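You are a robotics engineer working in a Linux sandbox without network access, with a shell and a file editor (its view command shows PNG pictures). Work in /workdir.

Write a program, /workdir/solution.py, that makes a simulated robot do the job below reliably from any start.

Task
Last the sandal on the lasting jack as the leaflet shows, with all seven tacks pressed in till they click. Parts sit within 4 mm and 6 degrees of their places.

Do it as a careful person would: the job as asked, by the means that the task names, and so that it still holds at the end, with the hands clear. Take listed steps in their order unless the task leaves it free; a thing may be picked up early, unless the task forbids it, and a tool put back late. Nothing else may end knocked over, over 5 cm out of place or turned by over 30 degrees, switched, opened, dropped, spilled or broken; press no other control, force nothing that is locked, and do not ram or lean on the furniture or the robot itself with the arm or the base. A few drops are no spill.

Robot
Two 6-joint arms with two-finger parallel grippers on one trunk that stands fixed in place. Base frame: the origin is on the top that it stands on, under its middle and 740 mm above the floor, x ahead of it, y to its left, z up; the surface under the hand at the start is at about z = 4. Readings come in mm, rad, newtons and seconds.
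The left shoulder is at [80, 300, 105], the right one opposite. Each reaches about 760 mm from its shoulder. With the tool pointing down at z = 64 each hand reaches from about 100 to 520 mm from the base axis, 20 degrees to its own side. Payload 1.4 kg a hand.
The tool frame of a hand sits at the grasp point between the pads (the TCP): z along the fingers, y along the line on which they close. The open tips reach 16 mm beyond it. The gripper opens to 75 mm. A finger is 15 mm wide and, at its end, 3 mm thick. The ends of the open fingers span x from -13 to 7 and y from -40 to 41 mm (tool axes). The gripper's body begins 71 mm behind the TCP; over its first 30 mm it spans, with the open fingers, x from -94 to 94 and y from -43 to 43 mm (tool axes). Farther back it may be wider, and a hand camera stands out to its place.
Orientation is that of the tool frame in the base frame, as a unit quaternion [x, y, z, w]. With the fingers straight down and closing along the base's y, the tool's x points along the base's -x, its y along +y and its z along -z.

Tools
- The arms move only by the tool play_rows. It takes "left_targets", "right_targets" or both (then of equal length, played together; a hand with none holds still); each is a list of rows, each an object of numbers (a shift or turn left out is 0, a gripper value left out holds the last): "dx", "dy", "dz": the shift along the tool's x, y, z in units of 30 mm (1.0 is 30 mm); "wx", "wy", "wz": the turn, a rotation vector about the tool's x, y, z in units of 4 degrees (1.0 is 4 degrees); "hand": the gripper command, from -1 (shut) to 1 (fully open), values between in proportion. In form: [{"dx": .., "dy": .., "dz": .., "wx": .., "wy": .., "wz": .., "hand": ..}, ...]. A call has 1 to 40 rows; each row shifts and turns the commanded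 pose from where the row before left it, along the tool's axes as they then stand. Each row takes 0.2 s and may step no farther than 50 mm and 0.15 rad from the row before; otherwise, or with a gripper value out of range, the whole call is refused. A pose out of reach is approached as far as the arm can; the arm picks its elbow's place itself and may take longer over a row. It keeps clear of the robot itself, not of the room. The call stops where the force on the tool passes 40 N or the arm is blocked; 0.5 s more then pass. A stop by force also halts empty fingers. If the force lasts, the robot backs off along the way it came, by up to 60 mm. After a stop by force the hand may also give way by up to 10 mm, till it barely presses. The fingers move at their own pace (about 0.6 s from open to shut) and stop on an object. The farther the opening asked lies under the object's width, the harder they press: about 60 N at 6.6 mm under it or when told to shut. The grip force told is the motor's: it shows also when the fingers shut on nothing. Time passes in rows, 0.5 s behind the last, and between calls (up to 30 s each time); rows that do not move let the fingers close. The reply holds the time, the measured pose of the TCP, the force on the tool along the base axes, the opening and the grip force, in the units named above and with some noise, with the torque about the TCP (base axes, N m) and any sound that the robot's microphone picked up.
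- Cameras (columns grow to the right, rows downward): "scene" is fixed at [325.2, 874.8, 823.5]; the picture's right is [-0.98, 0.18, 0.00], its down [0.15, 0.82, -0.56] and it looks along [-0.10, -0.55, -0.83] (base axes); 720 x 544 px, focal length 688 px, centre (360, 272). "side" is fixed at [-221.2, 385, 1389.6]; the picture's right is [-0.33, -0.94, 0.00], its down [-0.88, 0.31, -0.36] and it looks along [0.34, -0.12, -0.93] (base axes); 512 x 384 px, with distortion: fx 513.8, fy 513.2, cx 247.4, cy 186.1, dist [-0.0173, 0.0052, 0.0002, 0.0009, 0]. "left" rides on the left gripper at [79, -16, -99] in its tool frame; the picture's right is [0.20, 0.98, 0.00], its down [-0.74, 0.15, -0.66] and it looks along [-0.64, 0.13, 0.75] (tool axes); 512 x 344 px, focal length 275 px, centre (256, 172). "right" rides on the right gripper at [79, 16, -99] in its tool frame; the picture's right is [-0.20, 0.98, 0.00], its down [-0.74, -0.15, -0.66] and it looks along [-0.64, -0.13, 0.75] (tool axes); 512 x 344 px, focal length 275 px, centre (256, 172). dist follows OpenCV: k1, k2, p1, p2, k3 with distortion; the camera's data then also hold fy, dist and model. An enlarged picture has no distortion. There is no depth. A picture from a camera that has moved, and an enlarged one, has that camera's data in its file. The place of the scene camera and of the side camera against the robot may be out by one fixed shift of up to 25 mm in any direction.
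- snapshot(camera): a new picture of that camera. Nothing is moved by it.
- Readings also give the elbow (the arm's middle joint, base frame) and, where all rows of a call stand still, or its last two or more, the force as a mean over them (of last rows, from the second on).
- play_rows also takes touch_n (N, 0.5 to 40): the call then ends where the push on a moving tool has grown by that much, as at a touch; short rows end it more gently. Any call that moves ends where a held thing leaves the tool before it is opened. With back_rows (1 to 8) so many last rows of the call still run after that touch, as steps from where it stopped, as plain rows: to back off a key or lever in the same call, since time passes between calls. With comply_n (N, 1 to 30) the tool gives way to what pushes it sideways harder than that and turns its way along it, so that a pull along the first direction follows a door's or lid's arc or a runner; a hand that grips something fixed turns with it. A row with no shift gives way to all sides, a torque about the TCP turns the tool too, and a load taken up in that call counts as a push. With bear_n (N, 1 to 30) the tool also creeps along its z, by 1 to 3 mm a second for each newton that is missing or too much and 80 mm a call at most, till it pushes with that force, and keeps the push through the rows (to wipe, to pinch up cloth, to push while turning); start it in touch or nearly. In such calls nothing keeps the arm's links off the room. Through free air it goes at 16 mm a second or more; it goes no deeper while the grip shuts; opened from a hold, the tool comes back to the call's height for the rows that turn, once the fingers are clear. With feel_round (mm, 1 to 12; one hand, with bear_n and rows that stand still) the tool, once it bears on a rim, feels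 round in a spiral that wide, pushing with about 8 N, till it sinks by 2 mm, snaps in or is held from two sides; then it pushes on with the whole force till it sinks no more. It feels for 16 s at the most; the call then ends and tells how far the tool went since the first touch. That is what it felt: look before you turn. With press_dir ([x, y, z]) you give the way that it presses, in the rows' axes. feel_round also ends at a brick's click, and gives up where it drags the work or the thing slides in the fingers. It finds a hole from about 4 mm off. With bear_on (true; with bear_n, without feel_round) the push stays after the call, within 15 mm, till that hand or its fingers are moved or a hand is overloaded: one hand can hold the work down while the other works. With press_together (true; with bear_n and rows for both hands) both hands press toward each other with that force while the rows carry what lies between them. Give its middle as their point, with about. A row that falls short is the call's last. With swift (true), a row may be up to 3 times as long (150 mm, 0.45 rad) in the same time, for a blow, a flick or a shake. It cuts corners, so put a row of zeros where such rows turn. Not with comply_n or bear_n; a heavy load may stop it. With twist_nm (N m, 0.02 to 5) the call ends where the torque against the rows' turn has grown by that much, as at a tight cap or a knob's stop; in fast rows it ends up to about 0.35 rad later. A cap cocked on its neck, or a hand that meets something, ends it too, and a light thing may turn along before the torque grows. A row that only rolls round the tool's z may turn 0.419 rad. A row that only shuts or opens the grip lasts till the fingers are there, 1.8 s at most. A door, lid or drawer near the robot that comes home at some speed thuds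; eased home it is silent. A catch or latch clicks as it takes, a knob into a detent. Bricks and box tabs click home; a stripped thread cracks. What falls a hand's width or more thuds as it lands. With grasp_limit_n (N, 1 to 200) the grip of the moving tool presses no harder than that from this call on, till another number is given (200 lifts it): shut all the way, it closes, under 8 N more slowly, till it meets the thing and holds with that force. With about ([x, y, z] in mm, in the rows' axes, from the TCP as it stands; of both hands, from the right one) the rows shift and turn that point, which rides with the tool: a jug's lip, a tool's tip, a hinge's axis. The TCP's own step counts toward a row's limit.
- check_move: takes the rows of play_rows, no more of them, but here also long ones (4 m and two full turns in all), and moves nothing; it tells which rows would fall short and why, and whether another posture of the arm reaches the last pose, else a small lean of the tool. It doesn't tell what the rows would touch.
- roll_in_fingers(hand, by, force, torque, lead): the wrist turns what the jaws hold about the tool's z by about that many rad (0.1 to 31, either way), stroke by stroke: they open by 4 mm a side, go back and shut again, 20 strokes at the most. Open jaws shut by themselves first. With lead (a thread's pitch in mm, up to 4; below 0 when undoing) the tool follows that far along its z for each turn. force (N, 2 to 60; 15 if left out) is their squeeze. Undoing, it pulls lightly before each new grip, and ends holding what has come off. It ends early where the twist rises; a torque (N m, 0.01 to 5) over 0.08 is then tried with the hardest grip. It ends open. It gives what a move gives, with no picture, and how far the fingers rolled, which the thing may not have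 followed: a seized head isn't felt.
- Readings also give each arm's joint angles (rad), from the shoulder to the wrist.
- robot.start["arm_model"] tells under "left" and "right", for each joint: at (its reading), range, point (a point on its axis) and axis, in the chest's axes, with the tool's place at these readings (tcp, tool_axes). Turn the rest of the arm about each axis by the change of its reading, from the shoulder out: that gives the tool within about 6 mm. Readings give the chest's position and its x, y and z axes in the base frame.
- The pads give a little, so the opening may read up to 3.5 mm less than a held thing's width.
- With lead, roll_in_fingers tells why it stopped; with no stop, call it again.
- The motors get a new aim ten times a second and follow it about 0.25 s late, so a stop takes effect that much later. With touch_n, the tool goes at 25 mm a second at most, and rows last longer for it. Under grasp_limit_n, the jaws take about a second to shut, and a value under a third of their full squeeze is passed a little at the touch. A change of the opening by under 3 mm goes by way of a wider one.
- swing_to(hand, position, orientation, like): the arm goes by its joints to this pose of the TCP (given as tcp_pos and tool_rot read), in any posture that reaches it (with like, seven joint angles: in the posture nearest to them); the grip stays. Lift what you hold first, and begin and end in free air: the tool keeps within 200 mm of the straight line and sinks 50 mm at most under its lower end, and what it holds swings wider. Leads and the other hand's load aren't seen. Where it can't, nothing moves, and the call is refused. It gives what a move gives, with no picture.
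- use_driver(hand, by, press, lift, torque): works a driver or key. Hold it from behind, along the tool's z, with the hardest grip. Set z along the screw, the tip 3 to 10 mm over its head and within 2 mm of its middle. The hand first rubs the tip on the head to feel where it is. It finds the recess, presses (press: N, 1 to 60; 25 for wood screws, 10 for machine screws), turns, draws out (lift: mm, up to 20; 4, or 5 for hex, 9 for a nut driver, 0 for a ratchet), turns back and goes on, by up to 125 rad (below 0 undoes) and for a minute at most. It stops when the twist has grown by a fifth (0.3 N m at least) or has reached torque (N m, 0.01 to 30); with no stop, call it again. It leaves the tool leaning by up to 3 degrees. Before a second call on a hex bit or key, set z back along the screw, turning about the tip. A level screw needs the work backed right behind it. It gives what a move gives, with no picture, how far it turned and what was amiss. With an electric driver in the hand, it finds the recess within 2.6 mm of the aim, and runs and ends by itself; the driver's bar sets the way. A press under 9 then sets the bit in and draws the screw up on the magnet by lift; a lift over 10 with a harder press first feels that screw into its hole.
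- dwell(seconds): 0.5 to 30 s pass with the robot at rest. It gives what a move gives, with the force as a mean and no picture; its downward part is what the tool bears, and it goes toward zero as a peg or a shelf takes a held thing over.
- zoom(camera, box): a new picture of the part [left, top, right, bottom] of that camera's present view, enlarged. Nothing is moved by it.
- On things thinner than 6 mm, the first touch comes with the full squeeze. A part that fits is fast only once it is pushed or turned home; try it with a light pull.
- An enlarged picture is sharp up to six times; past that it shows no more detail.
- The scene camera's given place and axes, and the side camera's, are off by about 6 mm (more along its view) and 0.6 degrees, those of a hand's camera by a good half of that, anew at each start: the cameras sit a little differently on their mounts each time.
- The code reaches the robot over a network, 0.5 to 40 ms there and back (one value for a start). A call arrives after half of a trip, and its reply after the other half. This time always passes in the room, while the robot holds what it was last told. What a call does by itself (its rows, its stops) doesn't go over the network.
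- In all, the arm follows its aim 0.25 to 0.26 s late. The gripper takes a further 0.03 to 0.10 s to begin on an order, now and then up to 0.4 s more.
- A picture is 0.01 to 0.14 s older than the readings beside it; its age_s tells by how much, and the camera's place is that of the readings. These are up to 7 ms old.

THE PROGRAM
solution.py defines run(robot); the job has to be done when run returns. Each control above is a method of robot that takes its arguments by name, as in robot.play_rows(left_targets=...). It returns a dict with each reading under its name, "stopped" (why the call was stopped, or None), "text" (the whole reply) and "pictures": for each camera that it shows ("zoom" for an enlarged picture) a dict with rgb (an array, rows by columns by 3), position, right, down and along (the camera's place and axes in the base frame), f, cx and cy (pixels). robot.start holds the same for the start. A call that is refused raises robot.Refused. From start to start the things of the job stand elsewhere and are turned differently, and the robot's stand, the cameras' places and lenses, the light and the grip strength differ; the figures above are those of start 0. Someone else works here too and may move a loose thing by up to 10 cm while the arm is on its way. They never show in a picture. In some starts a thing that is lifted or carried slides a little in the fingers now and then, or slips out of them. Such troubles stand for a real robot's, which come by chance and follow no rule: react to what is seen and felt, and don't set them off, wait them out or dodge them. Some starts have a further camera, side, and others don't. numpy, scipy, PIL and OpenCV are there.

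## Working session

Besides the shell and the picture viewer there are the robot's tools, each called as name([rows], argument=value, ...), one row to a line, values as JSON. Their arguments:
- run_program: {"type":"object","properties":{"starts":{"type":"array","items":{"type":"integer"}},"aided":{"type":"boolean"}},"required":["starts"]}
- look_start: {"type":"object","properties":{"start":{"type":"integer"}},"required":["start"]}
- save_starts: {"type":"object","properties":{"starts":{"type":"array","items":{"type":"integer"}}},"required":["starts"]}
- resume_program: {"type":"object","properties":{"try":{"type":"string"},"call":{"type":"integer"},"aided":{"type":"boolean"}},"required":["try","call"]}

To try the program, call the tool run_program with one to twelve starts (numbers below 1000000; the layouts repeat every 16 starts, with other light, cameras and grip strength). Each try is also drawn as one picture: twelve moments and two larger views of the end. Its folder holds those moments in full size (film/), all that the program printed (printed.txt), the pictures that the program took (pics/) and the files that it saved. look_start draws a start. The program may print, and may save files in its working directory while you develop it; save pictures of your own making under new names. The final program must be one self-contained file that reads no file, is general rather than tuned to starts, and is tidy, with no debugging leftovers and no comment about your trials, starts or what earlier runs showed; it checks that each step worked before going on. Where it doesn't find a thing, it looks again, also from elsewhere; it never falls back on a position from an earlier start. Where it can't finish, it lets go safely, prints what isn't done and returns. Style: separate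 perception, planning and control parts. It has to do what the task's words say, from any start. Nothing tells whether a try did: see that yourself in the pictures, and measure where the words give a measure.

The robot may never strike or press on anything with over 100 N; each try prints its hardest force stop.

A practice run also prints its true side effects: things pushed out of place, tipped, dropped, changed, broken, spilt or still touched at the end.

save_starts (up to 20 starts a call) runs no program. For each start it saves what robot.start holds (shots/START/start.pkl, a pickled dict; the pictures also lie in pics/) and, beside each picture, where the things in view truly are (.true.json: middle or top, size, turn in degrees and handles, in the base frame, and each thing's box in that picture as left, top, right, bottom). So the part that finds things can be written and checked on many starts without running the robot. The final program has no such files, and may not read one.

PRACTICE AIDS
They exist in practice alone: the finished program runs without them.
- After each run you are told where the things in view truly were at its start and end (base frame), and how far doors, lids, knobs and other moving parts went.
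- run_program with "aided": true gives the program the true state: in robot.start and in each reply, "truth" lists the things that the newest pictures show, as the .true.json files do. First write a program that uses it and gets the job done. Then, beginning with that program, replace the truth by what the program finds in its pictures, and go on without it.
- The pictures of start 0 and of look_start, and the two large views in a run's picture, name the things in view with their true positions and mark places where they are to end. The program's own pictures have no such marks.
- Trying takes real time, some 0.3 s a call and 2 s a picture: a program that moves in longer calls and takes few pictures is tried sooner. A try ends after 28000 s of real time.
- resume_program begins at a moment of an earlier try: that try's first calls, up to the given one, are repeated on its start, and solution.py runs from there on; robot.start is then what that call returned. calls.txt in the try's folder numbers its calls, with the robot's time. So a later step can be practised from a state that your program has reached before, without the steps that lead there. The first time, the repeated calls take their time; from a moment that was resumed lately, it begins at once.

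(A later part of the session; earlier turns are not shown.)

```bash
cd /workdir && ls && wc -l src/*.py
```

```text
build.py
cm15.pkl
dev.py
devscene.py
devwrap.py
exp
fitk.py
fitk2.py
lg
m2_fing.pkl
m2_heel.pkl
m2_ins.pkl
m2_last.pkl
m2_toe.pkl
m2_vamp.pkl
m_bench.py
m_fing.py
m_heel.py
m_ins.py
m_jack.py
m_last.pkl
m_last.py
m_last2.py
m_strap.py
m_strap2.py
m_tack.py
m_toe.pkl
m_vamp.pkl
mont.py
ov
pics
runs
seg
sfm.py
shots
solution.py
src
start0
sub.py
sv
t_a.py
t_cal.py
t_cover.py
t_dry.py
t_hard.py
t_hind.py
t_ident.py
t_meas.py
t_pivot.py
t_press.py
t_rake.py
t_search.py
t_side.py
t_smoke.py
t_tack.py
truth.py
   184 src/a_geom.py
    96 src/b0_mesh.py
   144 src/b1_parts.py
   159 src/b2_grasps.py
   286 src/c1_calib.py
   207 src/c2_fit.py
   292 src/c3_search.py
   204 src/d1_room.py
   778 src/d2_transfer.py
   323 src/e_arm.py
   145 src/f_look.py
   241 src/g_hands.py
   491 src/h_job.py
  3550 total
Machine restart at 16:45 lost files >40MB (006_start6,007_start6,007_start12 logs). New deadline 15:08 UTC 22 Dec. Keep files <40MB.
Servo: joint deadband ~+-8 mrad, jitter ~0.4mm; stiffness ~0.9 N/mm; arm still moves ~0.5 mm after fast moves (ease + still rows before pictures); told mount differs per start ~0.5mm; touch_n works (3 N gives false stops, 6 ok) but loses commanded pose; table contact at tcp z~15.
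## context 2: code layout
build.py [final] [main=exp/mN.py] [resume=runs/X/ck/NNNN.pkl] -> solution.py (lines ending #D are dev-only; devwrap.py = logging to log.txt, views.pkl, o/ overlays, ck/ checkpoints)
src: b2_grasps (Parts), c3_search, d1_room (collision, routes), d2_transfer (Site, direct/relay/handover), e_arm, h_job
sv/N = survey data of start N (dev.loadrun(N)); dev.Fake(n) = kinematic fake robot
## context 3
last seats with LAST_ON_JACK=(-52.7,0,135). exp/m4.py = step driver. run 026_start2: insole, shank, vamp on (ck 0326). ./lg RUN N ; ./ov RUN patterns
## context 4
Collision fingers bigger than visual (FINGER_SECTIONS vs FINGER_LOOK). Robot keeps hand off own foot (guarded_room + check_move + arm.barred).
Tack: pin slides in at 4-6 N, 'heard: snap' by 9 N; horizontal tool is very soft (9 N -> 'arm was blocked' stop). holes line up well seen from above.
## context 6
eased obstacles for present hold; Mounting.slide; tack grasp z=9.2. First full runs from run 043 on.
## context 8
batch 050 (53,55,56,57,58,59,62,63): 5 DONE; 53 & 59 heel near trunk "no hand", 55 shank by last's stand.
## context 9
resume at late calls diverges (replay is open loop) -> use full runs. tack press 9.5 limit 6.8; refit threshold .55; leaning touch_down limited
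```

```bash
cd /workdir && cat src/d2_transfer.py
```

```text
# ======================================================================
# Planning: which hand takes a thing how, and where it changes its hold
# ======================================================================

class Thing:
    def __init__(self, part, T, placed=False):
        self.part, self.pose, self.placed = part, T, placed
        self.missed = []    # the poses of the grasps that have failed on it
        self.asides = self.fetches = 0      # how often it was to be set aside, and to be fetched

    @property
    def middle(self):
        return self.part.middle(self.pose)

    @property
    def lowest(self):
        return apply(self.pose, self.part.corners)[:, 2].min()

    @property
    def leaning(self):
        if self.part is TACK:
            return 0.2 < abs(self.pose[2, 2]) < 0.95
        return all(abs(np.dot(rest[2, :3], self.pose[2, :3])) < 0.995 for rest in self.part.rests)

    @property
    def cloud(self):
        return apply(self.pose, self.part.cloud)

    @property
    def light(self):
        """Whether a finger may brush it."""
        return not self.placed and self.part is not LAST

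    def lies_on(self, other):
        """Whether it lies on a larger thing, or leans on it."""
        points, under = self.cloud[::3], other.cloud
        away, nearest = cKDTree(under).query(points, distance_upper_bound=4)
        near = np.isfinite(away)
        raised = self.middle[2] > other.lowest or self.part in (VAMP, BAND)
        return self.part.radius < other.part.radius and raised and near.any() and (points[near, 2] - under[nearest[near], 2]).max() > 0


def tack_place(hole):
    return pose([*hole, TAB_TOP if hole[1] else INSOLE])


class Scene:
    """What is known of the bench."""

    def __init__(self, arms):
        self.arms, self.jack, self.things, self.lost = arms, None, [], []
        self.trunk = robot_shape(arms)
        self.robot = [(self.trunk.surface(9), 5.0)]

    def thing(self, part):
        return next((t for t in self.things if t.part is part), None)

    def loose(self, part):
        return [t for t in self.things if t.part is part and not t.placed]

    def lose(self, thing):
        self.things.remove(thing)
        self.lost.append(thing)

    def tack_at(self, hole):
        """The tack that stands in a hole."""
        place = self.thing(LAST).pose @ tack_place(hole)
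        return next((t for t in self.lying() if t.part is TACK and t.pose[2, 2] > 0.95 and gap(t.pose, place)[0] < 8), None)

    def has(self, part, T, without=()):
        """Whether a fit shows a thing that is known already, or only the jack's label, which looks like a shank."""
        corners = apply(inv(self.jack) @ T, part.corners)
        label = part is SHANK_PART and (np.abs(corners - LABEL.mean(0)) < np.ptp(LABEL, axis=0) / 2 + [8, 4, 8]).all()
        return label or any(t.part is part and np.linalg.norm(t.middle - part.middle(T)) < 9 for t in self.lying(without))

    def with_only(self, things):
        scene = copy.copy(self)
        scene.things = list(things)
        return scene

    def assembly(self, without=()):
        """The last with all that is on it, as one shape in the last's frame."""
        last = self.thing(LAST)
        return joined([t.part.mesh.moved(inv(last.pose) @ t.pose) for t in self.things if t.placed and t not in without])

    def base_for(self, thing):
        """The shape that a thing is put on, and its pose."""
        return (JACK, self.jack) if thing.part is LAST else (self.assembly([thing]), self.thing(LAST).pose)

    def move_assembly(self, T):
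        change = T @ inv(self.thing(LAST).pose)
        for thing in self.things:
            if thing.placed:
                thing.pose = change @ thing.pose

    def may_bear(self, part, T):
        """Whether what a part is put on, the jack or the last on it, can have this pose."""
        return np.less(gap(T @ LAST_ON_JACK if part is LAST else T, self.jack @ LAST_ON_JACK), (11, 4.5 * DEG)).all()

    def inspect(self, thing, guesses, views, stale=(), offsets=()):
        """Measures a thing on the jack or the last, together with what it is on. Returns its pose there, or None.

        A tack or the shank is first taken to be where the first guess says, as holes and pins leave it no other place.
        """
        part, (shape, base), found = thing.part, self.base_for(thing), []
        tries = [(3, np.array([0.5, 0.5, 2.5, 0.02, 0.02, 0.02]), guesses[0])] * (part in (TACK, SHANK_PART))
        tries += [(reach, reach * np.repeat([0.8, 0.012], 3), guess) for reach in (3.5, 9) for guess in guesses]
        for reach, sigma, guess in tries:
            bodies = [Body(shape, base, (1.5, 1.5, 1, 0.01, 0.01, 0.02)), Body(part.mesh, base @ guess, sigma, None, stale)]
            under, fit = fit_shapes(bodies, views, reach, samples=450, offsets=dict(offsets))
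            say("  inspected %.2f %.2f | %.2f %.2f w%.2f" % (under.support, under.seen, fit.support, fit.seen, fit.weakest), dpose(under.pose, fit.pose))  #D
            fit.support *= self.may_bear(part, under.pose)
            found.append((under.support + fit.support + fit.weakest / 2 - 0.04 * len(found), under, fit))
            if under.support > 0.5 and fit.weakest > 0.7:
                break
        _, under, fit = max(found, key=lambda fit: fit[0])
        for view in [v for v in views if v not in stale]:  #D
            draw("i", view, [(shape, under.drawn[view]), (part.mesh, fit.drawn[view])])  #D
        if fit.support < 0.45:
            return None
        if part is not LAST:
            self.move_assembly(under.pose)
        thing.pose = fit.pose
        return inv(under.pose) @ fit.pose

    def missing(self, part):
        return (sum(map(len, HOLES.values())) if part is TACK else 1) - sum(t.part is part for t in self.things)

    @property
    def complete(self):
        return all(self.missing(part) <= 0 for part in PARTS)

    @property
    def upheavals(self):
        """How often a thing was lost, or a large one taken from the bench, which may have hidden another."""
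        return len(self.lost) + sum(t.placed and t.part in (LAST, INSOLE_PART) for t in self.things)

    def find(self, part, views, count, rejected, everywhere, on_sole):
        """Fits for parts that are not yet known. Grey parts are told from grey furniture only when asked."""
        ignored = [(LEAFLET, self.jack)] + [(NEXT_TABLES, self.jack)] * (part is not LAST)
        if part in GREY_PARTS and not everywhere:
            ignored += [(JACK, self.jack), (self.trunk, pose())]
        return find_parts(part, views, self.jack, [(t.part, t.pose) for t in self.lying()], count, ignored, rejected, on_sole)

    def blockers(self, thing):
        """The posed shapes that may hide some of a thing."""
        near = [t for t in self.lying([thing]) if np.linalg.norm(t.middle - thing.middle) < t.part.radius + thing.part.radius + 20]
        return self.hiding(near, thing.part)

    def hiding(self, things, part):
        """The bench and these things as posed shapes. The sandal counts as lower, lest it swallow a part that lies on it."""
        return [(BENCH, self.jack)] + [(t.part.mesh, shifted(t.pose, -2.5 * Z * (t.placed and part not in SLIDING))) for t in things]

    def footprints(self):
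        furniture = [apply(self.jack, points) for points, _ in furniture_clouds()[:3]]
        return np.concatenate(furniture + [self.robot[0][0]] + [t.cloud for t in self.lying()])

    def lying(self, without=()):
        held = [arm.held for arm in self.arms]
        return [t for t in self.things if t not in without and t not in held]

    def hard_clouds(self, without=(), close=False):
        """What a hand must not touch. Unless it works close to the sandal, it gives that a wide berth."""
        things = [(t.cloud, 2.0 if not t.placed else 0.4 if close else 9.0) for t in self.lying(without) if not t.light]
        return self.robot + [(apply(self.jack, points), slack) for points, slack in furniture_clouds()] + things

    def soft_clouds(self, without=()):
        return [(t.cloud, 1.0) for t in self.lying(without) if t.light]

    def around(self, arm, close=False):
        """All that this arm must keep clear of on its way."""
        other = arm.partner
        clouds = arm_clouds(other, other.q, other.opening)
        if other.held:
            clouds.append((other.held.cloud, 1.0))
        if self.jack is None:
            unknown = box([0, 1], [-700, 700], [0, 500]).moved(pose([490, 0, 0], rot(Y * 30 * DEG)))
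            return Obstacles(clouds + self.robot + [(unknown.surface(25), 10.0)], floor=100.0)
        return Obstacles(clouds + self.hard_clouds(close=close) + self.soft_clouds())


@functools.lru_cache(None)
def part_obstacles(part):
    return Obstacles([(part.cloud, 0.0)], floor=-1e4)


@functools.lru_cache(None)
def usable_grasps(part):
    """The grasps in which the closing fingers meet only what they are to hold, centred on it and with its true width."""
    grasps = []
    for grasp in part.grasps:
        x, y, z = apply(inv(grasp.pose), part.cloud).T
        rear, front, inner = (np.interp(-z, -FINGER_SECTIONS[:, 0], FINGER_SECTIONS[:, k]) for k in (1, 2, 3))
        between = (z < FINGERTIP) & (x > rear) & (x < front) & (np.abs(y) < grasp.width / 2 + 14)
        if between.any():
            low, high = (y + inner)[between].min(), (y - inner)[between].max()
            if high - low < min(grasp.width * 1.3 + 4, OPEN - 10):
                extra = min(abs(high - low - grasp.width) * 0.1, 0.6)
                grasps.append(grasp._replace(pose=grasp.pose @ pose(Y * (low + high) / 2), width=high - low, cost=grasp.cost + extra))
    return grasps


def rough_costs(arm, poses, grasps, floor=0.0):
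    """For each pose of a part and each grasp: a cost from the joints' ranges and the floor alone, or infinity."""
    tools = poses[..., None, :, :] @ np.array([g.pose for g in grasps])
    tips = tip_height(tools, np.array([g.width + 8 for g in grasps])) + [2.5 * g.touching for g in grasps]
    body = (tools[..., 2, :3] @ arm.balls[:, :3].T + tools[..., 2, 3:] - arm.balls[:, 3]).min(-1) - 3
    costs, free = np.full(tips.shape, np.inf), np.minimum(tips, body) > floor
    margin = arm.margin(arm.kin.inverse(tools[free]))
    costs[free] = np.where(margin > LEAST_MARGIN, 4 * np.maximum(0.3 - margin, 0) + 40 * np.maximum(0.08 - margin, 0), np.inf)
    return costs


Work = collections.namedtuple("Work", "arm grasp way direction opening cost")
Work.__doc__ = """How a hand works at a site.

The held part goes along the way (poses, from free air to where it rests); the empty hand comes in
along the direction, or leaves against it, with this opening.
"""
BACKINGS = np.array([0, 4, 9, 16, 28, 45.0])


def present_hold(arm):
    return Work(arm, arm.grasp._replace(pose=inv(arm.in_hand), cost=0, made=True), None, None, None, 0)


class Site:
    """Where a part lies or is to go: the ways there, each with its toll, of which the least number of poses must be passed.

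    A hand that only leaves the site empty need not be able to back off all the way.
    """

    def __init__(self, part, ways, hard, soft=None, least=None, spares=(24, 12), grasps=None, by_sight=False, tolls=0, only_left=False):
        self.part, self.ways, self.hard, self.soft, self.spares, self.by_sight = part, ways, hard, soft, spares, by_sight
        self.tolls, self.only_left = np.reshape(tolls, (-1, 1)), only_left
        self.least = least or len(ways[0])
        self.grasps = usable_grasps(part) if grasps is None else grasps
        self.known, self.rough = {}, {}

    def eased(self, by):
        site = copy.copy(self)
        site.hard, site.by_sight, site.known, site.rough = self.hard.eased(by), False, {}, {}
        return site

    def rough_costs(self, arm, grasps):
        ends = np.array([[way[0], way[self.least - 1]] for way in self.ways])
        return rough_costs(arm, ends, grasps, self.hard.floor).max(1) + self.tolls

    def bounds(self, arm):
        """For each of the grasps, the least that it can cost."""
        if arm not in self.rough:
            self.rough[arm] = self.rough_costs(arm, self.grasps)
        return self.rough[arm].min(0)

    def best(self, arm, k):
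        if (arm, k) not in self.known:
            self.bounds(arm)
            self.known[arm, k] = self.work(arm, self.grasps[k], self.rough[arm][:, k])
        return self.known[arm, k]

    def all(self, arms):
        works = [self.best(arm, k) for arm in arms for k in np.flatnonzero(np.isfinite(self.bounds(arm)))]
        return sorted(filter(None, works), key=lambda work: work.cost + work.grasp.cost)

    def least_cost(self, arms):
        least = np.inf
        for bound, a, k in sorted((bound + self.grasps[k].cost, a, k) for a, arm in enumerate(arms) for k, bound in enumerate(self.bounds(arm))):
            work = bound < least and self.best(arms[a], k)
            least = min(least, work.cost + work.grasp.cost) if work else least
        return least

    def work(self, arm, grasp, rough=None):
        """The cheapest way to work here with one grasp, or None."""
        rough = self.rough_costs(arm, [grasp])[:, 0] if rough is None else rough
        best = None
        for k in np.argsort(rough, kind="stable"):
            if rough[k] >= (best.cost - 0.3 if best else np.inf):
                break
            found = self.along(arm, grasp, self.ways[k], rough[k])
            best = found if found and (not best or found.cost < best.cost) else best
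        return best

    def along(self, arm, grasp, way, cost):
        tools = shifted(way @ grasp.pose, -2.5 * grasp.touching * way[:, :3, :3] @ grasp.approach)
        q = arm.kin.inverse(tools)
        count = np.cumprod(arm.margin(q) > LEAST_MARGIN).sum()
        if count < self.least:
            return None
        if self.part is LAST:
            cost += 25 * max(np.abs(arm.give(q[0], LAST_WEIGHT * Z, apply(inv(grasp.pose), LAST_BALANCE))).max() - 0.07, 0)
        count = np.cumprod(posture_room(arm, q[:count], grasp.width, self.hard) > 0).sum()
        for n in range(count, self.least - 1, -1):
            found = self.way_in(arm, grasp, way[n - 1], tools[n - 1])
            if found:
                short = 0.02 * np.linalg.norm(way[n - 1, :3, 3] - way[-1, :3, 3])
                return Work(arm, grasp, way[:n], found[1], found[2], cost + short + found[0])
        return None

    def way_in(self, arm, grasp, T, tool):
        """The cost, direction and opening with which the empty hand best gets to the tool pose."""
        directions, best = [T[:3, :3] @ grasp.approach], None
        directions += [d for d in (tool[:3, 2], -Z) if np.dot(d, directions[0]) < 0.99 and np.dot(d, tool[:3, 2]) > 0.3]
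        for (k, direction), spare in itertools.product(enumerate(directions), self.spares):
            opening = min(OPEN, grasp.width + spare)
            cost = 0.1 * k + 0.5 * self.spares.index(spare)
            if best and best[0] <= cost:
                continue
< truncated lines 310-516 >
...ost if scene.missing(t.part) > 0]
    points = np.concatenate([p for p, _ in scene.hard_clouds([thing]) + scene.soft_clouds([thing])] + [mounted] + unknown)
    tree = cKDTree(points[points[:, 2] < 150][::2, :2], balanced_tree=False)
    grid = apply(scene.jack, [(x, y, 0) for x in range(-280, 340, 12) for y in range(-230, 250, 12)]) * [1, 1, 0]
    room = tree.query(grid[:, :2])[0]
    need = min(0.8 * thing.part.radius, 45)
    spare = np.minimum(room, thing.part.radius + 55) - need
    edge = -np.abs(apply(inv(scene.jack), grid)[:, 0] - 20).clip(min=250) + 250
    cramped = sum(np.maximum(225 - np.linalg.norm(grid - arm.kin.base * [1, 1, 0], axis=1), 0) for arm in scene.arms)
    score, spots = spare + edge - np.linalg.norm(grid - [260, 0, 0], axis=1) * 0.04 - 200 * (grid[:, 0] < 110) - 0.4 * cramped, []
    while len(spots) < count and score.max() > -10:
        k = score.argmax()
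        if spare[k] > 8:
            spots.append((grid[k], (max(50 - spare[k], 0) + cramped[k]) * 0.03))
        score[np.linalg.norm(grid - grid[k], axis=1) < 70] = -np.inf
    return spots


def costs_of(works, poses, floor=-0.01):
    """For each pose of the part and each work's arm and grasp: a rough cost, with what the work itself costs."""
    costs = np.zeros((len(poses), len(works)))
    for arm in {work.arm for work in works}:
        own = [k for k, work in enumerate(works) if work.arm is arm]
        costs[:, own] = rough_costs(arm, poses, [works[k].grasp for k in own], floor)
    return costs + [work.cost + work.grasp.cost for work in works]


def plan_relay(scene, thing, holds, finals, drop=0.0):
    """Where to lay the thing down for a new hold: (cost, the first hold, the work of laying it down), or None.

    With no final holds given, any free place will do. The fingertips may meet the bench so much earlier than the thing.
    """
    part, spots = thing.part, free_spots(scene, thing)
    rests = [([rest, rest], 0) for rest in (part.rests[:1] if part in (LAST, TACK) else part.rests[:3])]    # as let go, and as settled
    if part is TACK:        # no hand can turn it all the way from its head to its side
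        rests += [([part.grounded(pose(rotation=rot(Y * tilt * DEG)) @ part.rests[0]), part.rests[0]], 2.5) for tilt in (-20, -32)]
    if not finals and part.radius < 60:
        rests.append(([part.grounded(thing.pose)] * 2, 4))
    choices = [(pose(spot, rot(Z * yaw * DEG)) @ rest, cost + unsteady)
               for spot, cost in spots for rest, unsteady in rests for yaw in range(0, 360, 20)]
    later = scene if part is LAST or scene.thing(LAST).placed else scene.with_only(scene.things + finished_sandal(scene))
    hard, soft = Obstacles(later.hard_clouds([thing]), -0.01), Obstacles(scene.soft_clouds([thing]), -1e4)
    if part.radius > 60:
        choices = [(T, cost) for T, cost in choices if not any(scrapes(part, lifted(T[0], [4]), near, 3.5) for near in (hard, soft))]
    if not choices:
        return None
    poses, extra = np.array([c[0] for c in choices]), np.array([c[1] for c in choices])
    first, second = costs_of(holds, poses[:, 0], -0.01 - drop), costs_of(finals, poses[:, 1]) if finals else np.zeros((len(poses), 1))
    total, best = first.min(1) + second.min(1) + extra, None

    def cheapest(site, works, costs):
        for k in np.argsort(costs)[:4]:
            found = np.isfinite(costs[k]) and site.work(works[k].arm, works[k].grasp)
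            if found:
                return works[k].cost + works[k].grasp.cost + found.cost, works[k], found
        return None

    for n in np.argsort(total)[:70]:
        if total[n] >= (best[0] - 0.8 if best else np.inf):
            break
        let_go, settled = (Site(part, [lifted(T, (45, 25, 10, 0))], hard, soft, by_sight=part.radius < 60) for T in poses[n])
        again = cheapest(settled, finals, second[n]) if finals else (0,)
        down = again and cheapest(let_go.eased(drop), holds, first[n])
        if down and (not best or down[0] + again[0] + extra[n] < best[0]):
            best = down[0] + again[0] + extra[n], down[1], down[2]
    return best


def plan_laying_down(scene, arm):
    """The work of laying what a hand holds on any free place, or None."""
    plans = (plan_relay(scene, arm.held, [present_hold(arm)], None, drop) for drop in (0, 3.5, 8, 16))
    return next((plan[2] for plan in plans if plan), None)


def plan_retreat(scene, arm, direction):
    """The pose to which an open hand draws back: against the direction, unless another way has more room."""
    obstacles, choices = Obstacles(scene.hard_clouds(close=True) + scene.soft_clouds()), []
    for k, (share, way) in enumerate(itertools.product((1, 0.6, 0.35), (direction, arm.pose[:3, 2], -Z))):
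        tools = shifted(arm.pose, -share * BACKINGS[:, None] * way)
        q = arm.kin.inverse(tools)
        if arm.margin(q[1:]).min() > 0:
            room = posture_room(arm, q, arm.opening, obstacles)
            lack = np.minimum(room[0] + 0.1 * share * BACKINGS, 2.5) - room
            choices.append((max(lack.max(), 1) + 0.1 * k + 1.0 * (way is not direction), tools[-1]))
    return min(choices, key=lambda choice: choice[0], default=(0, arm.pose))[1]


def handover_site(scene, part, T, giver, q, grasp, fixed):
    clouds = arm_clouds(giver, q, grasp.width + 12)
    return Site(part, [T[None]], Obstacles(fixed + clouds), spares=(22, 12))


def plan_handover(scene, thing, holds, finals):
    """Where to hold the thing up for the other hand: (cost, the first hold, the thing's pose), or None."""
    part = thing.part
    turns = Rotation.random(1500, random_state=CHANCE).as_matrix()
    middles = CHANCE.uniform([250, -70, 210], [400, 70, 330], (len(turns), 3))
    poses = np.array([pose(middle - R @ part.centre, R) for middle, R in zip(middles, turns)])
    first, second = costs_of(holds, poses), costs_of(finals, poses)
    pairs = []
    for a, b in itertools.product(range(len(holds)), range(len(finals))):
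        costs = first[:, a] + second[:, b]
        if holds[a].arm is not finals[b].arm and np.isfinite(costs.min()):
            pairs.append((costs.min(), a, b, costs))

    @functools.lru_cache(None)
    def giving(a):
        return Obstacles(hand_clouds(holds[a].arm, holds[a].grasp.pose, holds[a].grasp.width + 12), -1e4)

    fixed = scene.hard_clouds([thing])
    around = Obstacles(fixed + scene.soft_clouds([thing]))
    for _, a, b, costs in sorted(pairs, key=lambda pair: pair[0])[:600]:
        hold, final = holds[a], finals[b]
        if giving(a).hand_room(final.grasp.pose[None], final.grasp.width + 12, final.arm.balls)[0] < 2:
            continue
        for n in np.argsort(costs)[:3]:
            tool = poses[n] @ hold.grasp.pose
            q = hold.arm.kin.inverse(np.array([tool, shifted(tool, -40 * tool[:3, 2])]))
            if not np.isfinite(costs[n]) or hold.arm.margin(q).min() < LEAST_MARGIN:
                continue
            if posture_room(hold.arm, q, hold.grasp.width, around, apply(inv(hold.grasp.pose), part.sketch)).min() < 15:
                continue
            if handover_site(scene, part, poses[n], hold.arm, q[0], hold.grasp, fixed).work(final.arm, final.grasp):
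                return costs[n], hold, poses[n]
    return None


def thinned(works, count=36):
    """The cheapest works, and an even choice of the others."""
    return works if len(works) <= count else works[:8] + works[8::math.ceil((len(works) - 8) / (count - 8))]


def plan_change_of_hold(scene, thing, holds, goal):
    """How to get from one of the holds to one that works at the goal: (cost, hold, work of laying down or pose to hold up)."""
    holds, finals = thinned(holds), thinned(goal.all(scene.arms))
    if not holds or not finals:
        return None
    drop = 3.0 * (thing not in scene.lying())
    relay = plan_relay(scene, thing, holds, finals, drop)
    if not relay and thing.part is TACK:
        return plan_relay(scene, thing, holds, finals, drop + 6)
    if relay and relay[0] < 7 or thing.part in (TACK, SHANK_PART):
        return relay
    handover = plan_handover(scene, thing, holds, finals)
    return handover if handover and (not relay or handover[0] + 3 < relay[0]) else relay


def plan_pick(scene, thing, goal):
    """How best to take up a thing that is to go to the goal, be it with a change of hold on the way, or only aside."""
    source = pick_site(scene, thing)
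    if goal is None:
        holds = thinned(source.all(scene.arms))
        relay = holds and plan_relay(scene, thing, holds, None)
        return relay[1] if relay else None
    direct = plan_direct(scene.arms, source, goal)
    if direct and direct[0] < 5:
        return direct[1]
    holds = source.all(scene.arms)
    change = plan_change_of_hold(scene, thing, holds, goal)
    if direct and (not change or direct[0] < change[0] + 3):
        return direct[1]
    return change[1] if change else next(iter(holds), None)


def sightlines(arm, middle, outward, distance):
    """The postures in which the camera looks past the fingers at a place, from these directions and distances."""
    def frames(z, y):
        x = unit(np.cross(y, z))
        return np.stack([x, np.cross(z, x), z], -1)

    aim = unit(np.c_[CHANCE.uniform([-0.3, -0.36], [0.3, -0.28], (len(outward), 2)), np.ones(len(outward))])
    cameras = shifted(np.eye(4), middle + outward * distance[:, None])
    cameras[:, :3, :3] = frames(-outward, CHANCE.normal(size=outward.shape)) @ np.swapaxes(frames(aim, Y), 1, 2)
    return arm.kin.inverse(cameras @ inv(arm.calibration.mount()))


def plan_view(scene, arms, middle, radius, earlier=()):
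    """An arm and a posture from which its camera sees a place well, and from another side than in earlier views."""
    count, choices = 1500, []
    sight = Obstacles([(points[np.linalg.norm(points - middle, axis=1) > radius + 6], 0) for points, _ in scene.hard_clouds()], -1e4)
    for arm in arms:
        outward = unit(CHANCE.normal(size=(count, 3)) * [0.55, 0.55, 0] + Z)
        distance = 170 + 1.4 * radius + CHANCE.uniform(0, 150, count)
        q = sightlines(arm, middle, outward, distance)
        cost = joint_span(q, arm.q) / 500 + distance / 200 + 3 * (1 - outward[:, 2]) + arm.parked * 0.7
        for view in earlier:
            cost += 4 * np.maximum(0.6 - np.linalg.norm(outward - unit(view.pose[:3, 3] - middle), axis=1), 0)
        good = np.flatnonzero(arm.margin(q) > 0.12)
        good = good[np.argsort(cost[good])[:120]]
        rays = middle + outward[good, None] * np.arange(10, 170, 7)[:, None]
        cost[good] += 3 * (sight.ball_room(rays, 0.0).min(1) < min(radius / 2 + 4, 15))
        choices += [(cost[k], arm, q[k]) for k in good]
    around = {arm: Obstacles(scene.hard_clouds() + scene.soft_clouds() + arm_clouds(arm.partner, PARK, OPEN)) for arm in arms}
    for _, arm, q in sorted(choices, key=lambda choice: choice[0]):
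        if posture_room(arm, q[None], OPEN, around[arm])[0] > 14:
            return arm, q
    return None


def watch_posts(scene, arm, middle, postures, load):
    """Postures, each with a cost, from which an arm can watch a place while the other one works in these postures."""
    count, worker = 6000, arm.partner
    outward = unit(np.c_[CHANCE.normal(size=(count, 2)), 0.1 + np.abs(CHANCE.normal(size=count))])
    distance = CHANCE.uniform(230, 430, count)
    q = sightlines(arm, middle, outward, distance)
    cost = joint_span(q, arm.q) / 900 + distance / 400
    good = np.flatnonzero(arm.margin(q) > 0.12)
    rays = middle + outward[good, None] * distance[good, None, None] * np.linspace(0.1, 1, 16)[:, None]
    apart = np.linalg.norm(rays[:, :, None] - link_balls(worker, postures[0])[0], axis=3) - LINK_RADII
    good = good[apart.min((1, 2), initial=AMPLE) > 15]
    busy = [(points, slack + 20) for posture in postures for points, slack in arm_clouds(worker, posture, worker.opening)]
    busy += [(carried(worker.kin.forward(postures), load).reshape(-1, 3), 25.0)]
    obstacles, chosen = Obstacles(scene.hard_clouds() + scene.soft_clouds() + busy), []
    for k in good[np.argsort(cost[good])]:
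        if len(chosen) < 20 and (outward[chosen] @ outward[k] < 0.965).all() and posture_room(arm, q[k][None], OPEN, obstacles)[0] > 14:
            chosen.append(k)
    return [(q[k], cost[k]) for k in chosen]


def insight(view, shapes, focus, blockers):
    """How much a view tells of where two posed shapes lie against each other near the focus (3 by 3, 1 / mm^2)."""
    scatter = 0.2 ** 2 * np.eye(2)
    for mesh, T in shapes:
        outline = Outline(mesh, T, view, shapes + blockers, 1.5, margin=2.0 * (mesh is shapes[0][0]))
        away = cKDTree(focus).query(apply(T, outline.points))[0]
        weights = 1.5 * outline.depth / view.f / (1 + (away / 25) ** 2) * 250 / np.maximum(outline.depth, 150)
        weights *= mesh is not TACK.mesh or outline.points[:, 2] < -0.5      # only its pin tells where a tack's tip is
        scatter += np.linalg.inv((outline.normals.T * weights) @ outline.normals + 1e-3 * np.eye(2))
    sight = unit(focus.mean(0) - view.pose[:3, 3])
    across = view.pose[:3, :2] - np.outer(sight, sight @ view.pose[:3, :2])
    return across @ np.linalg.inv(scatter) @ across.T


def plan_watch(scene, arm, base, focus, tools, along):
    """One or two postures from which an arm measures what the other one holds against a posed shape.

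    The holder goes through these tool poses, and is watched from the last posture at the second of them.
    Errors along one direction matter less.
    """
    worker, mesh = arm.partner, arm.partner.held.part.mesh
    postures = worker.kin.inverse(tools)
    posts = watch_posts(scene, arm, focus.mean(0), postures, apply(worker.in_hand, worker.held.part.sketch))
    posts += [(arm.q, -0.5)] * (not arm.parked)

    def told(view, k):
        hand = worker.hand._replace(tool=tools[k])
        view.hand, view.beside = (hand, None) if view.hand.name == worker.name else (view.hand, hand)
        return insight(view, [base, (mesh, tools[k] @ worker.in_hand)], focus, [(LEAFLET, scene.jack)])

    def error(information):
        return math.sqrt(np.trace((np.eye(3) - 0.75 * np.outer(along, along)) @ np.linalg.inv(information)))

    own = [told(worker.viewpoint(postures[k]), k) for k in (0, 1)]
    seen = [[told(arm.viewpoint(q), k) for k in (0, 1)] for q, _ in posts]

    def cost(order):
        first, then = own[0] + sum(seen[k][0] for k in order), own[1] + seen[order[-1]][1]
        return error(first + then + np.eye(3) / 16) + 0.3 * error(then + np.eye(3)) + sum(0.03 * (1 + posts[k][1]) for k in order)

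    orders = [order for count in (1, 2) for order in itertools.permutations(range(len(posts)), count)]
    best = min(orders, key=cost, default=())
    say("  watch", len(posts), best and round(cost(best), 2), [(base[1][:3, :3].T @ unit(arm.viewpoint(posts[k][0]).pose[:3, 3] - focus.mean(0))).round(1).tolist() for k in best], "own", round(error(own[1] + np.eye(3)), 2))  #D
    return [posts[k][0] for k in best]
```

```bash
cd /workdir && sed -n 305,520p src/d2_transfer.py
```

```text
        for (k, direction), spare in itertools.product(enumerate(directions), self.spares):
            opening = min(OPEN, grasp.width + spare)
            cost = 0.1 * k + 0.5 * self.spares.index(spare)
            if best and best[0] <= cost:
                continue
            tools = shifted(tool, -BACKINGS[:, None] * direction)
            q = arm.kin.inverse(tools)
            if (arm.margin(q) < LEAST_MARGIN - self.only_left * BACKINGS / 300).any():
                continue
            own = part_obstacles(self.part).hand_room(inv(T) @ tools, opening, arm.balls).min()
            room = posture_room(arm, q, opening, self.hard) if own > 0.8 or grasp.made else [-1]
            if min(room) < 0 or room[-1] < 5:
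                continue
            guard = guarded_room(arm.kin, q[0], opening)
            if guard < -25:
                continue
            cost += 0.3 * max(3.5 - own, 0) + 0.15 * max(3 - min(room), 0) + 0.1 * max(12 - guard, 0)
            if self.soft:
                brush = min(self.soft.hand_room(tools, opening, arm.balls).min(), self.soft.finger_room(tool, grasp.width))
                cost += 0.3 * max(2.5 - brush, 0) + 4 * (brush < -0.5) + max(-brush, 0) * 0.5
            if self.by_sight:
                middle = self.part.middle(T)
                rays = unit(carried(tools[3::2], arm.calibration.mount()[None, :3, 3]) - middle) * np.arange(16, 120, 4)[:, None]
                cost += 1.5 * (self.hard.ball_room(middle + rays, 2.0).min(1) < 0).sum()
            if not best or cost < best[0]:
                best = cost, direction, opening
        return best


def lifted(T, heights):
    return shifted(T, np.outer(heights, Z))


def escape(thing, others):
    """The least level shift after which none of the others overhangs a thing, or None."""
    cell, own = 2.5, thing.cloud
    corner = own[:, :2].min(0) - 8 * cell
    tops = np.full((np.ptp(own[:, :2], axis=0) / cell).astype(int) + 17, -np.inf)
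    for other in others:
        cells = np.floor((other.cloud[:, :2] - corner) / cell).astype(int)
        near = ((cells >= 0) & (cells < tops.shape)).all(1)
        np.maximum.at(tops, tuple(cells[near].T), other.cloud[near, 2])

    def free(shift):
        return (tops[tuple((((own + shift)[:, :2] - corner) / cell).astype(int).T)] < own[:, 2] + 2).all()

    if free(0 * Z):
        return 0 * Z
    for far in (4, 8, 13):
        ways = np.array([way for way in compass(12) if free(far * way)])
        if len(ways):
            return (far + 2) * ways[np.argmax(ways @ ways.sum(0))]
    return None


def pick_site(scene, thing):
    """The ways to take a thing up. Where none leaves the usual room around the hand, less will do."""
    part, lowest = thing.part, thing.lowest
    floor = lowest if part.radius < 60 or lowest < 6 else 0.0
    clouds, soft = ([(points[points[:, 2] > floor + 2.5], slack) for points, slack in clouds]
                    for clouds in (scene.hard_clouds([thing], close=lowest > 70), scene.soft_clouds([thing])))
    hard, soft = Obstacles(clouds, floor - 0.01), Obstacles(soft, -1e4)
    aside = [shifted(thing.pose, [70 * d + 30 * Z, 50 * d + 12 * Z, 20 * d + 8 * Z, 0 * Z]) for d in compass(12)]

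    def passable(way):
        return not scrapes(part, [blend(a, b, share) for a, b in zip(way[:2], way[1:]) for share in (0, 0.3, 0.6, 1)], hard)

    up, shift = [lifted(thing.pose, (45, 25, 10, 0))], escape(thing, [t for t in scene.lying([thing]) if t.light])
    if part is not LAST and shift is not None and shift.any():
        up = list(filter(passable, [shifted(thing.pose, [shift + 45 * Z, shift + 20 * Z, shift + 2 * Z, 0 * Z])])) or up
    covered_over = not (part is LAST and thing.pose[2, 2] > 0.98) and scrapes(part, lifted(thing.pose, np.arange(20, 55, 5)), hard, -3)
    for less, sideways in itertools.product((0, 1.7, 3.4, 5), (True,) if covered_over else (False, True)):
        ways = list(filter(passable, aside)) or up if sideways else up
        grasps = [g._replace(cost=g.cost + less + 1.5 * sum(np.less(gap(g.pose, bad), (8, 0.4)).all() for bad in thing.missed))
                  for g in usable_grasps(part)]
        hard = Obstacles([(points, max(slack - less, -1)) for points, slack in clouds], floor - 0.01) if less else hard
        turns = part.turns[::2] if sideways and part is TACK else part.turns
        site = Site(part, [way @ turn for way in ways for turn in turns], hard, soft, spares=(24, 12, 7), grasps=grasps, by_sight=part.radius < 60)
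        if np.isfinite(site.least_cost(scene.arms)):
            break
    return site


def rakes(scene, thing, direction, hard):
    """Grasps in which the shut fingertips stand on the bench just behind a thing, or inside it, to drive it along a direction."""
    part, count, grasps = thing.part, 900, []
    down = unit(np.c_[CHANCE.normal(0, 0.7, (count, 2)), -np.ones(count)])
    tools = np.array([frame_zy([0, 0, 0], z, y) for z, y in zip(down, CHANCE.normal(size=(count, 3)))])
    tools = shifted(tools, np.r_[thing.middle[:2], hard.floor + 0.1] - [lowest_spot(tool) for tool in tools])
    tools = shifted(tools, np.outer(hard.floor + 0.1 - tip_height(tools, 0), Z))
    tools = tools[np.max([arm.margin(arm.kin.inverse(tools)) for arm in scene.arms], 0) > 0.1]
    room = hard.ball_room(carried(tools, scene.arms[0].balls[:, :3]), scene.arms[0].balls[:, 3]).min(1)
    for tool in tools[np.argsort(-room)[:60]]:
        sweep = inv(thing.pose) @ shifted(tool, np.outer(np.arange(-part.radius - 24, part.radius, 3), direction))
        rooms = np.array([part_obstacles(part).finger_room(T, 0) for T in sweep])
        for k in np.flatnonzero((rooms[:-4] > 3.5) & (rooms[1:-3] <= 3.5) & (rooms[4:] < 0)):
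            grasps.append(Grasp(sweep[k], 0, sweep[k, :3, 2], True, 1 + tool[2, 2]))
    return grasps


def plan_rake(scene, thing):
    """The work of raking a thing along the bench to where hands have more room, or None."""
    floor = thing.lowest if thing.lowest < 12 and thing.part.radius < 60 else 0.0
    clouds = [(points[points[:, 2] > floor + 2.5], slack) for points, slack in scene.hard_clouds([thing], close=True)]
    hard, soft = Obstacles(clouds, floor - 0.01), Obstacles(scene.soft_clouds([thing]), -1e4)
    shifts = np.array([far * way for far in (25, 50, 85) for way in compass(12)])
    heights, ends = hard.points[:, 2], (thing.middle + shifts)[:, :2]
    tall, low = (cKDTree(hard.points[(heights > least) & (heights < 200), :2]).query(ends)[0] for least in (45, 0))
    merits = np.minimum(tall, 150) + np.minimum(low, 45) - 0.2 * np.linalg.norm(shifts, axis=1) + CHANCE.normal(0, 4, len(shifts))
    for shift in shifts[np.argsort(-merits)[:24]]:
        way = shifted(thing.pose, np.outer(np.linspace(1, 0, 5), shift))
        grasps = not scrapes(thing.part, way[:-1], hard, -2.5) and rakes(scene, thing, unit(shift), hard)
        works = grasps and Site(thing.part, [way], hard, soft, spares=(0,), grasps=grasps).all(scene.arms)
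        if works:
            return works[0]
    return None


def push_site(scene, tack):
    return Site(TACK, (tack.pose @ TACK.turns)[:, None], Obstacles(scene.hard_clouds([tack], close=True)), None, 1, (0,), pushing_grasps())


def pick_cost(scene, thing):
    return pick_site(scene, thing).least_cost(scene.arms)


def finished_sandal(scene):
    return [Thing(part, scene.jack @ LAST_ON_JACK @ place, placed=True) for part, place in PLACES.items()]


def under_the_work(scene, thing):
    """Whether the sandal on the jack would keep the hands from a thing that lies near."""
    if np.linalg.norm(thing.middle - apply(scene.jack @ LAST_ON_JACK, LAST.centre)) > 200 + thing.part.radius:
        return False
    alone, later = scene.with_only([thing]), scene.with_only([thing] + finished_sandal(scene))
    return thing.asides < 3 and pick_cost(later, thing) > max(pick_cost(alone, thing) + 1.5, 3)


def hindrance(scene, thing, spared):
    """A loose thing, not one of the spared, that lies on a thing or keeps the hands from it."""
    cost = pick_cost(scene, thing)
    for other in scene.lying([thing, *spared]):
        if other.placed or other.asides > 2 or np.linalg.norm(other.middle - thing.middle) > other.part.radius + thing.part.radius + 40:
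            continue
        hinders = other.lies_on(thing) or escape(thing, [other]) is None and escape(other, [thing]) is not None
        if cost > 4 and not hinders and other.part is not INSOLE_PART:
            hinders = pick_cost(scene.with_only(scene.lying([other])), thing) < cost - 3 and pick_cost(scene, other) < cost - 1
        if hinders and plan_pick(scene, other, None):
            return other
    return None


def scrapes(part, poses, obstacles, room=-1.5):
    return obstacles.ball_room(carried(np.array(poses), part.cloud[::4]), 0.0).min() < room


def goal_site(scene, thing, place):
    """The ways onto the jack or the last for a thing whose place is given in the last's frame."""
    part = thing.part
    last = scene.jack @ LAST_ON_JACK if part is LAST else scene.thing(LAST).pose
    hard, least, tolls = Obstacles(scene.hard_clouds([thing], close=True)), None, 0
    if part in (VAMP, BAND):
        stops, ways, least = np.array([250, 236, 222, 211, 204, 196]), [], 4
        hard = hard.eased(-1.4)
        for lift in (3, 6, 8):
            way = np.array([pose([x, 0, TAB_TOP + lift + np.interp(x, [210, 236], [0, 2.5])]) for x in stops])
            clear = part_obstacles(LAST).ball_room(carried(way, part.cloud[::3]), 0.0).min(1)
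            ways.append(way[:max(np.cumprod(clear > 1.7).sum(), least)])
    elif part is HEEL:
        ways = [shifted(place, [(-32, 0, 9), (-18, 0, 5), (-6, 0, 3), (0, 0, 0)])]
    elif part is TACK:
        ways = [lifted(place, (34, 16.5, 2))]
    else:       # a wrist at the end of its range may roll the thing while that is still high up
        heights, rolls, pivot = {LAST: ((58, 41, 17, 0), (12, 7, 2.5, 0), pose(-SOCKET_LEVEL * Z)),
                                 INSOLE_PART: ((62, 13, 5.2), (16, 4, 3), pose()), SHANK_PART: ((28, 10, 0), (10, 4, 3), pose())}[part]
        shares = np.array([0, 1, -1, 1.9, -1.9])
        ways = [lifted(place, heights) @ [pivot @ pose(rotation=rot(share * roll * DEG * X)) @ inv(pivot) for roll in rolls] for share in shares]
        tolls = np.repeat(shares ** 2, len(part.turns))
    spares = (22, 10) if part in (LAST, INSOLE_PART, HEEL) else (12, 7)
    soft = Obstacles(scene.soft_clouds([thing]), -1e4)
    return Site(part, [last @ way @ turn for way in ways for turn in part.turns], hard, soft, least, spares, tolls=tolls, only_left=True)


def slide_sites(scene, thing, place):
    """Where a strap or the heel piece hangs on the last, and its way from there to its place."""
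    part, last = thing.part, scene.thing(LAST).pose
    grasps = None if part is HEEL else tab_grasps(VAMP_RIMS if part is VAMP else BAND_RIMS, SHEET, touching=True)
    along = (inv(last) @ thing.pose)[0, 3] - place[0, 3]
    way = last @ shifted(place, np.outer([1, 0.5, 0], X * along))
    hard = Obstacles(scene.hard_clouds([thing], close=True))
    return [Site(part, [poses], hard, None, least, (14, 8), grasps) for poses, least in ((thing.pose[None], 1), (way, 2))]


def plan_direct(arms, source, goal):
    """The cheapest grasp that works at both sites: (cost, the work at the source, the work at the goal), or None."""
    own = np.array([g.cost for g in source.grasps])
    bounds = np.array([source.bounds(arm) + goal.bounds(arm) + own + arm.parked * 0.2 for arm in arms])
    best = None
    for a, k in zip(*np.unravel_index(np.argsort(bounds, None), bounds.shape)):
        if bounds[a, k] >= (best[0] - 0.4 if best else np.inf):
            break
        take = source.best(arms[a], k)
        put = take and goal.best(arms[a], k)
        if put and (not best or take.cost + put.cost + own[k] < best[0]):
            best = take.cost + put.cost + own[k], take, put
    return best


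def free_spots(scene, thing, count=7):
    """Places on the bench with room for the thing and for fingers around it, and a cost for each."""
    mounted = apply(scene.jack @ LAST_ON_JACK, LAST.sketch)
    unknown = [t.cloud for t in scene.lost if scene.missing(t.part) > 0]
    points = np.concatenate([p for p, _ in scene.hard_clouds([thing]) + scene.soft_clouds([thing])] + [mounted] + unknown)
    tree = cKDTree(points[points[:, 2] < 150][::2, :2], balanced_tree=False)
    grid = apply(scene.jack, [(x, y, 0) for x in range(-280, 340, 12) for y in range(-230, 250, 12)]) * [1, 1, 0]
    room = tree.query(grid[:, :2])[0]
```

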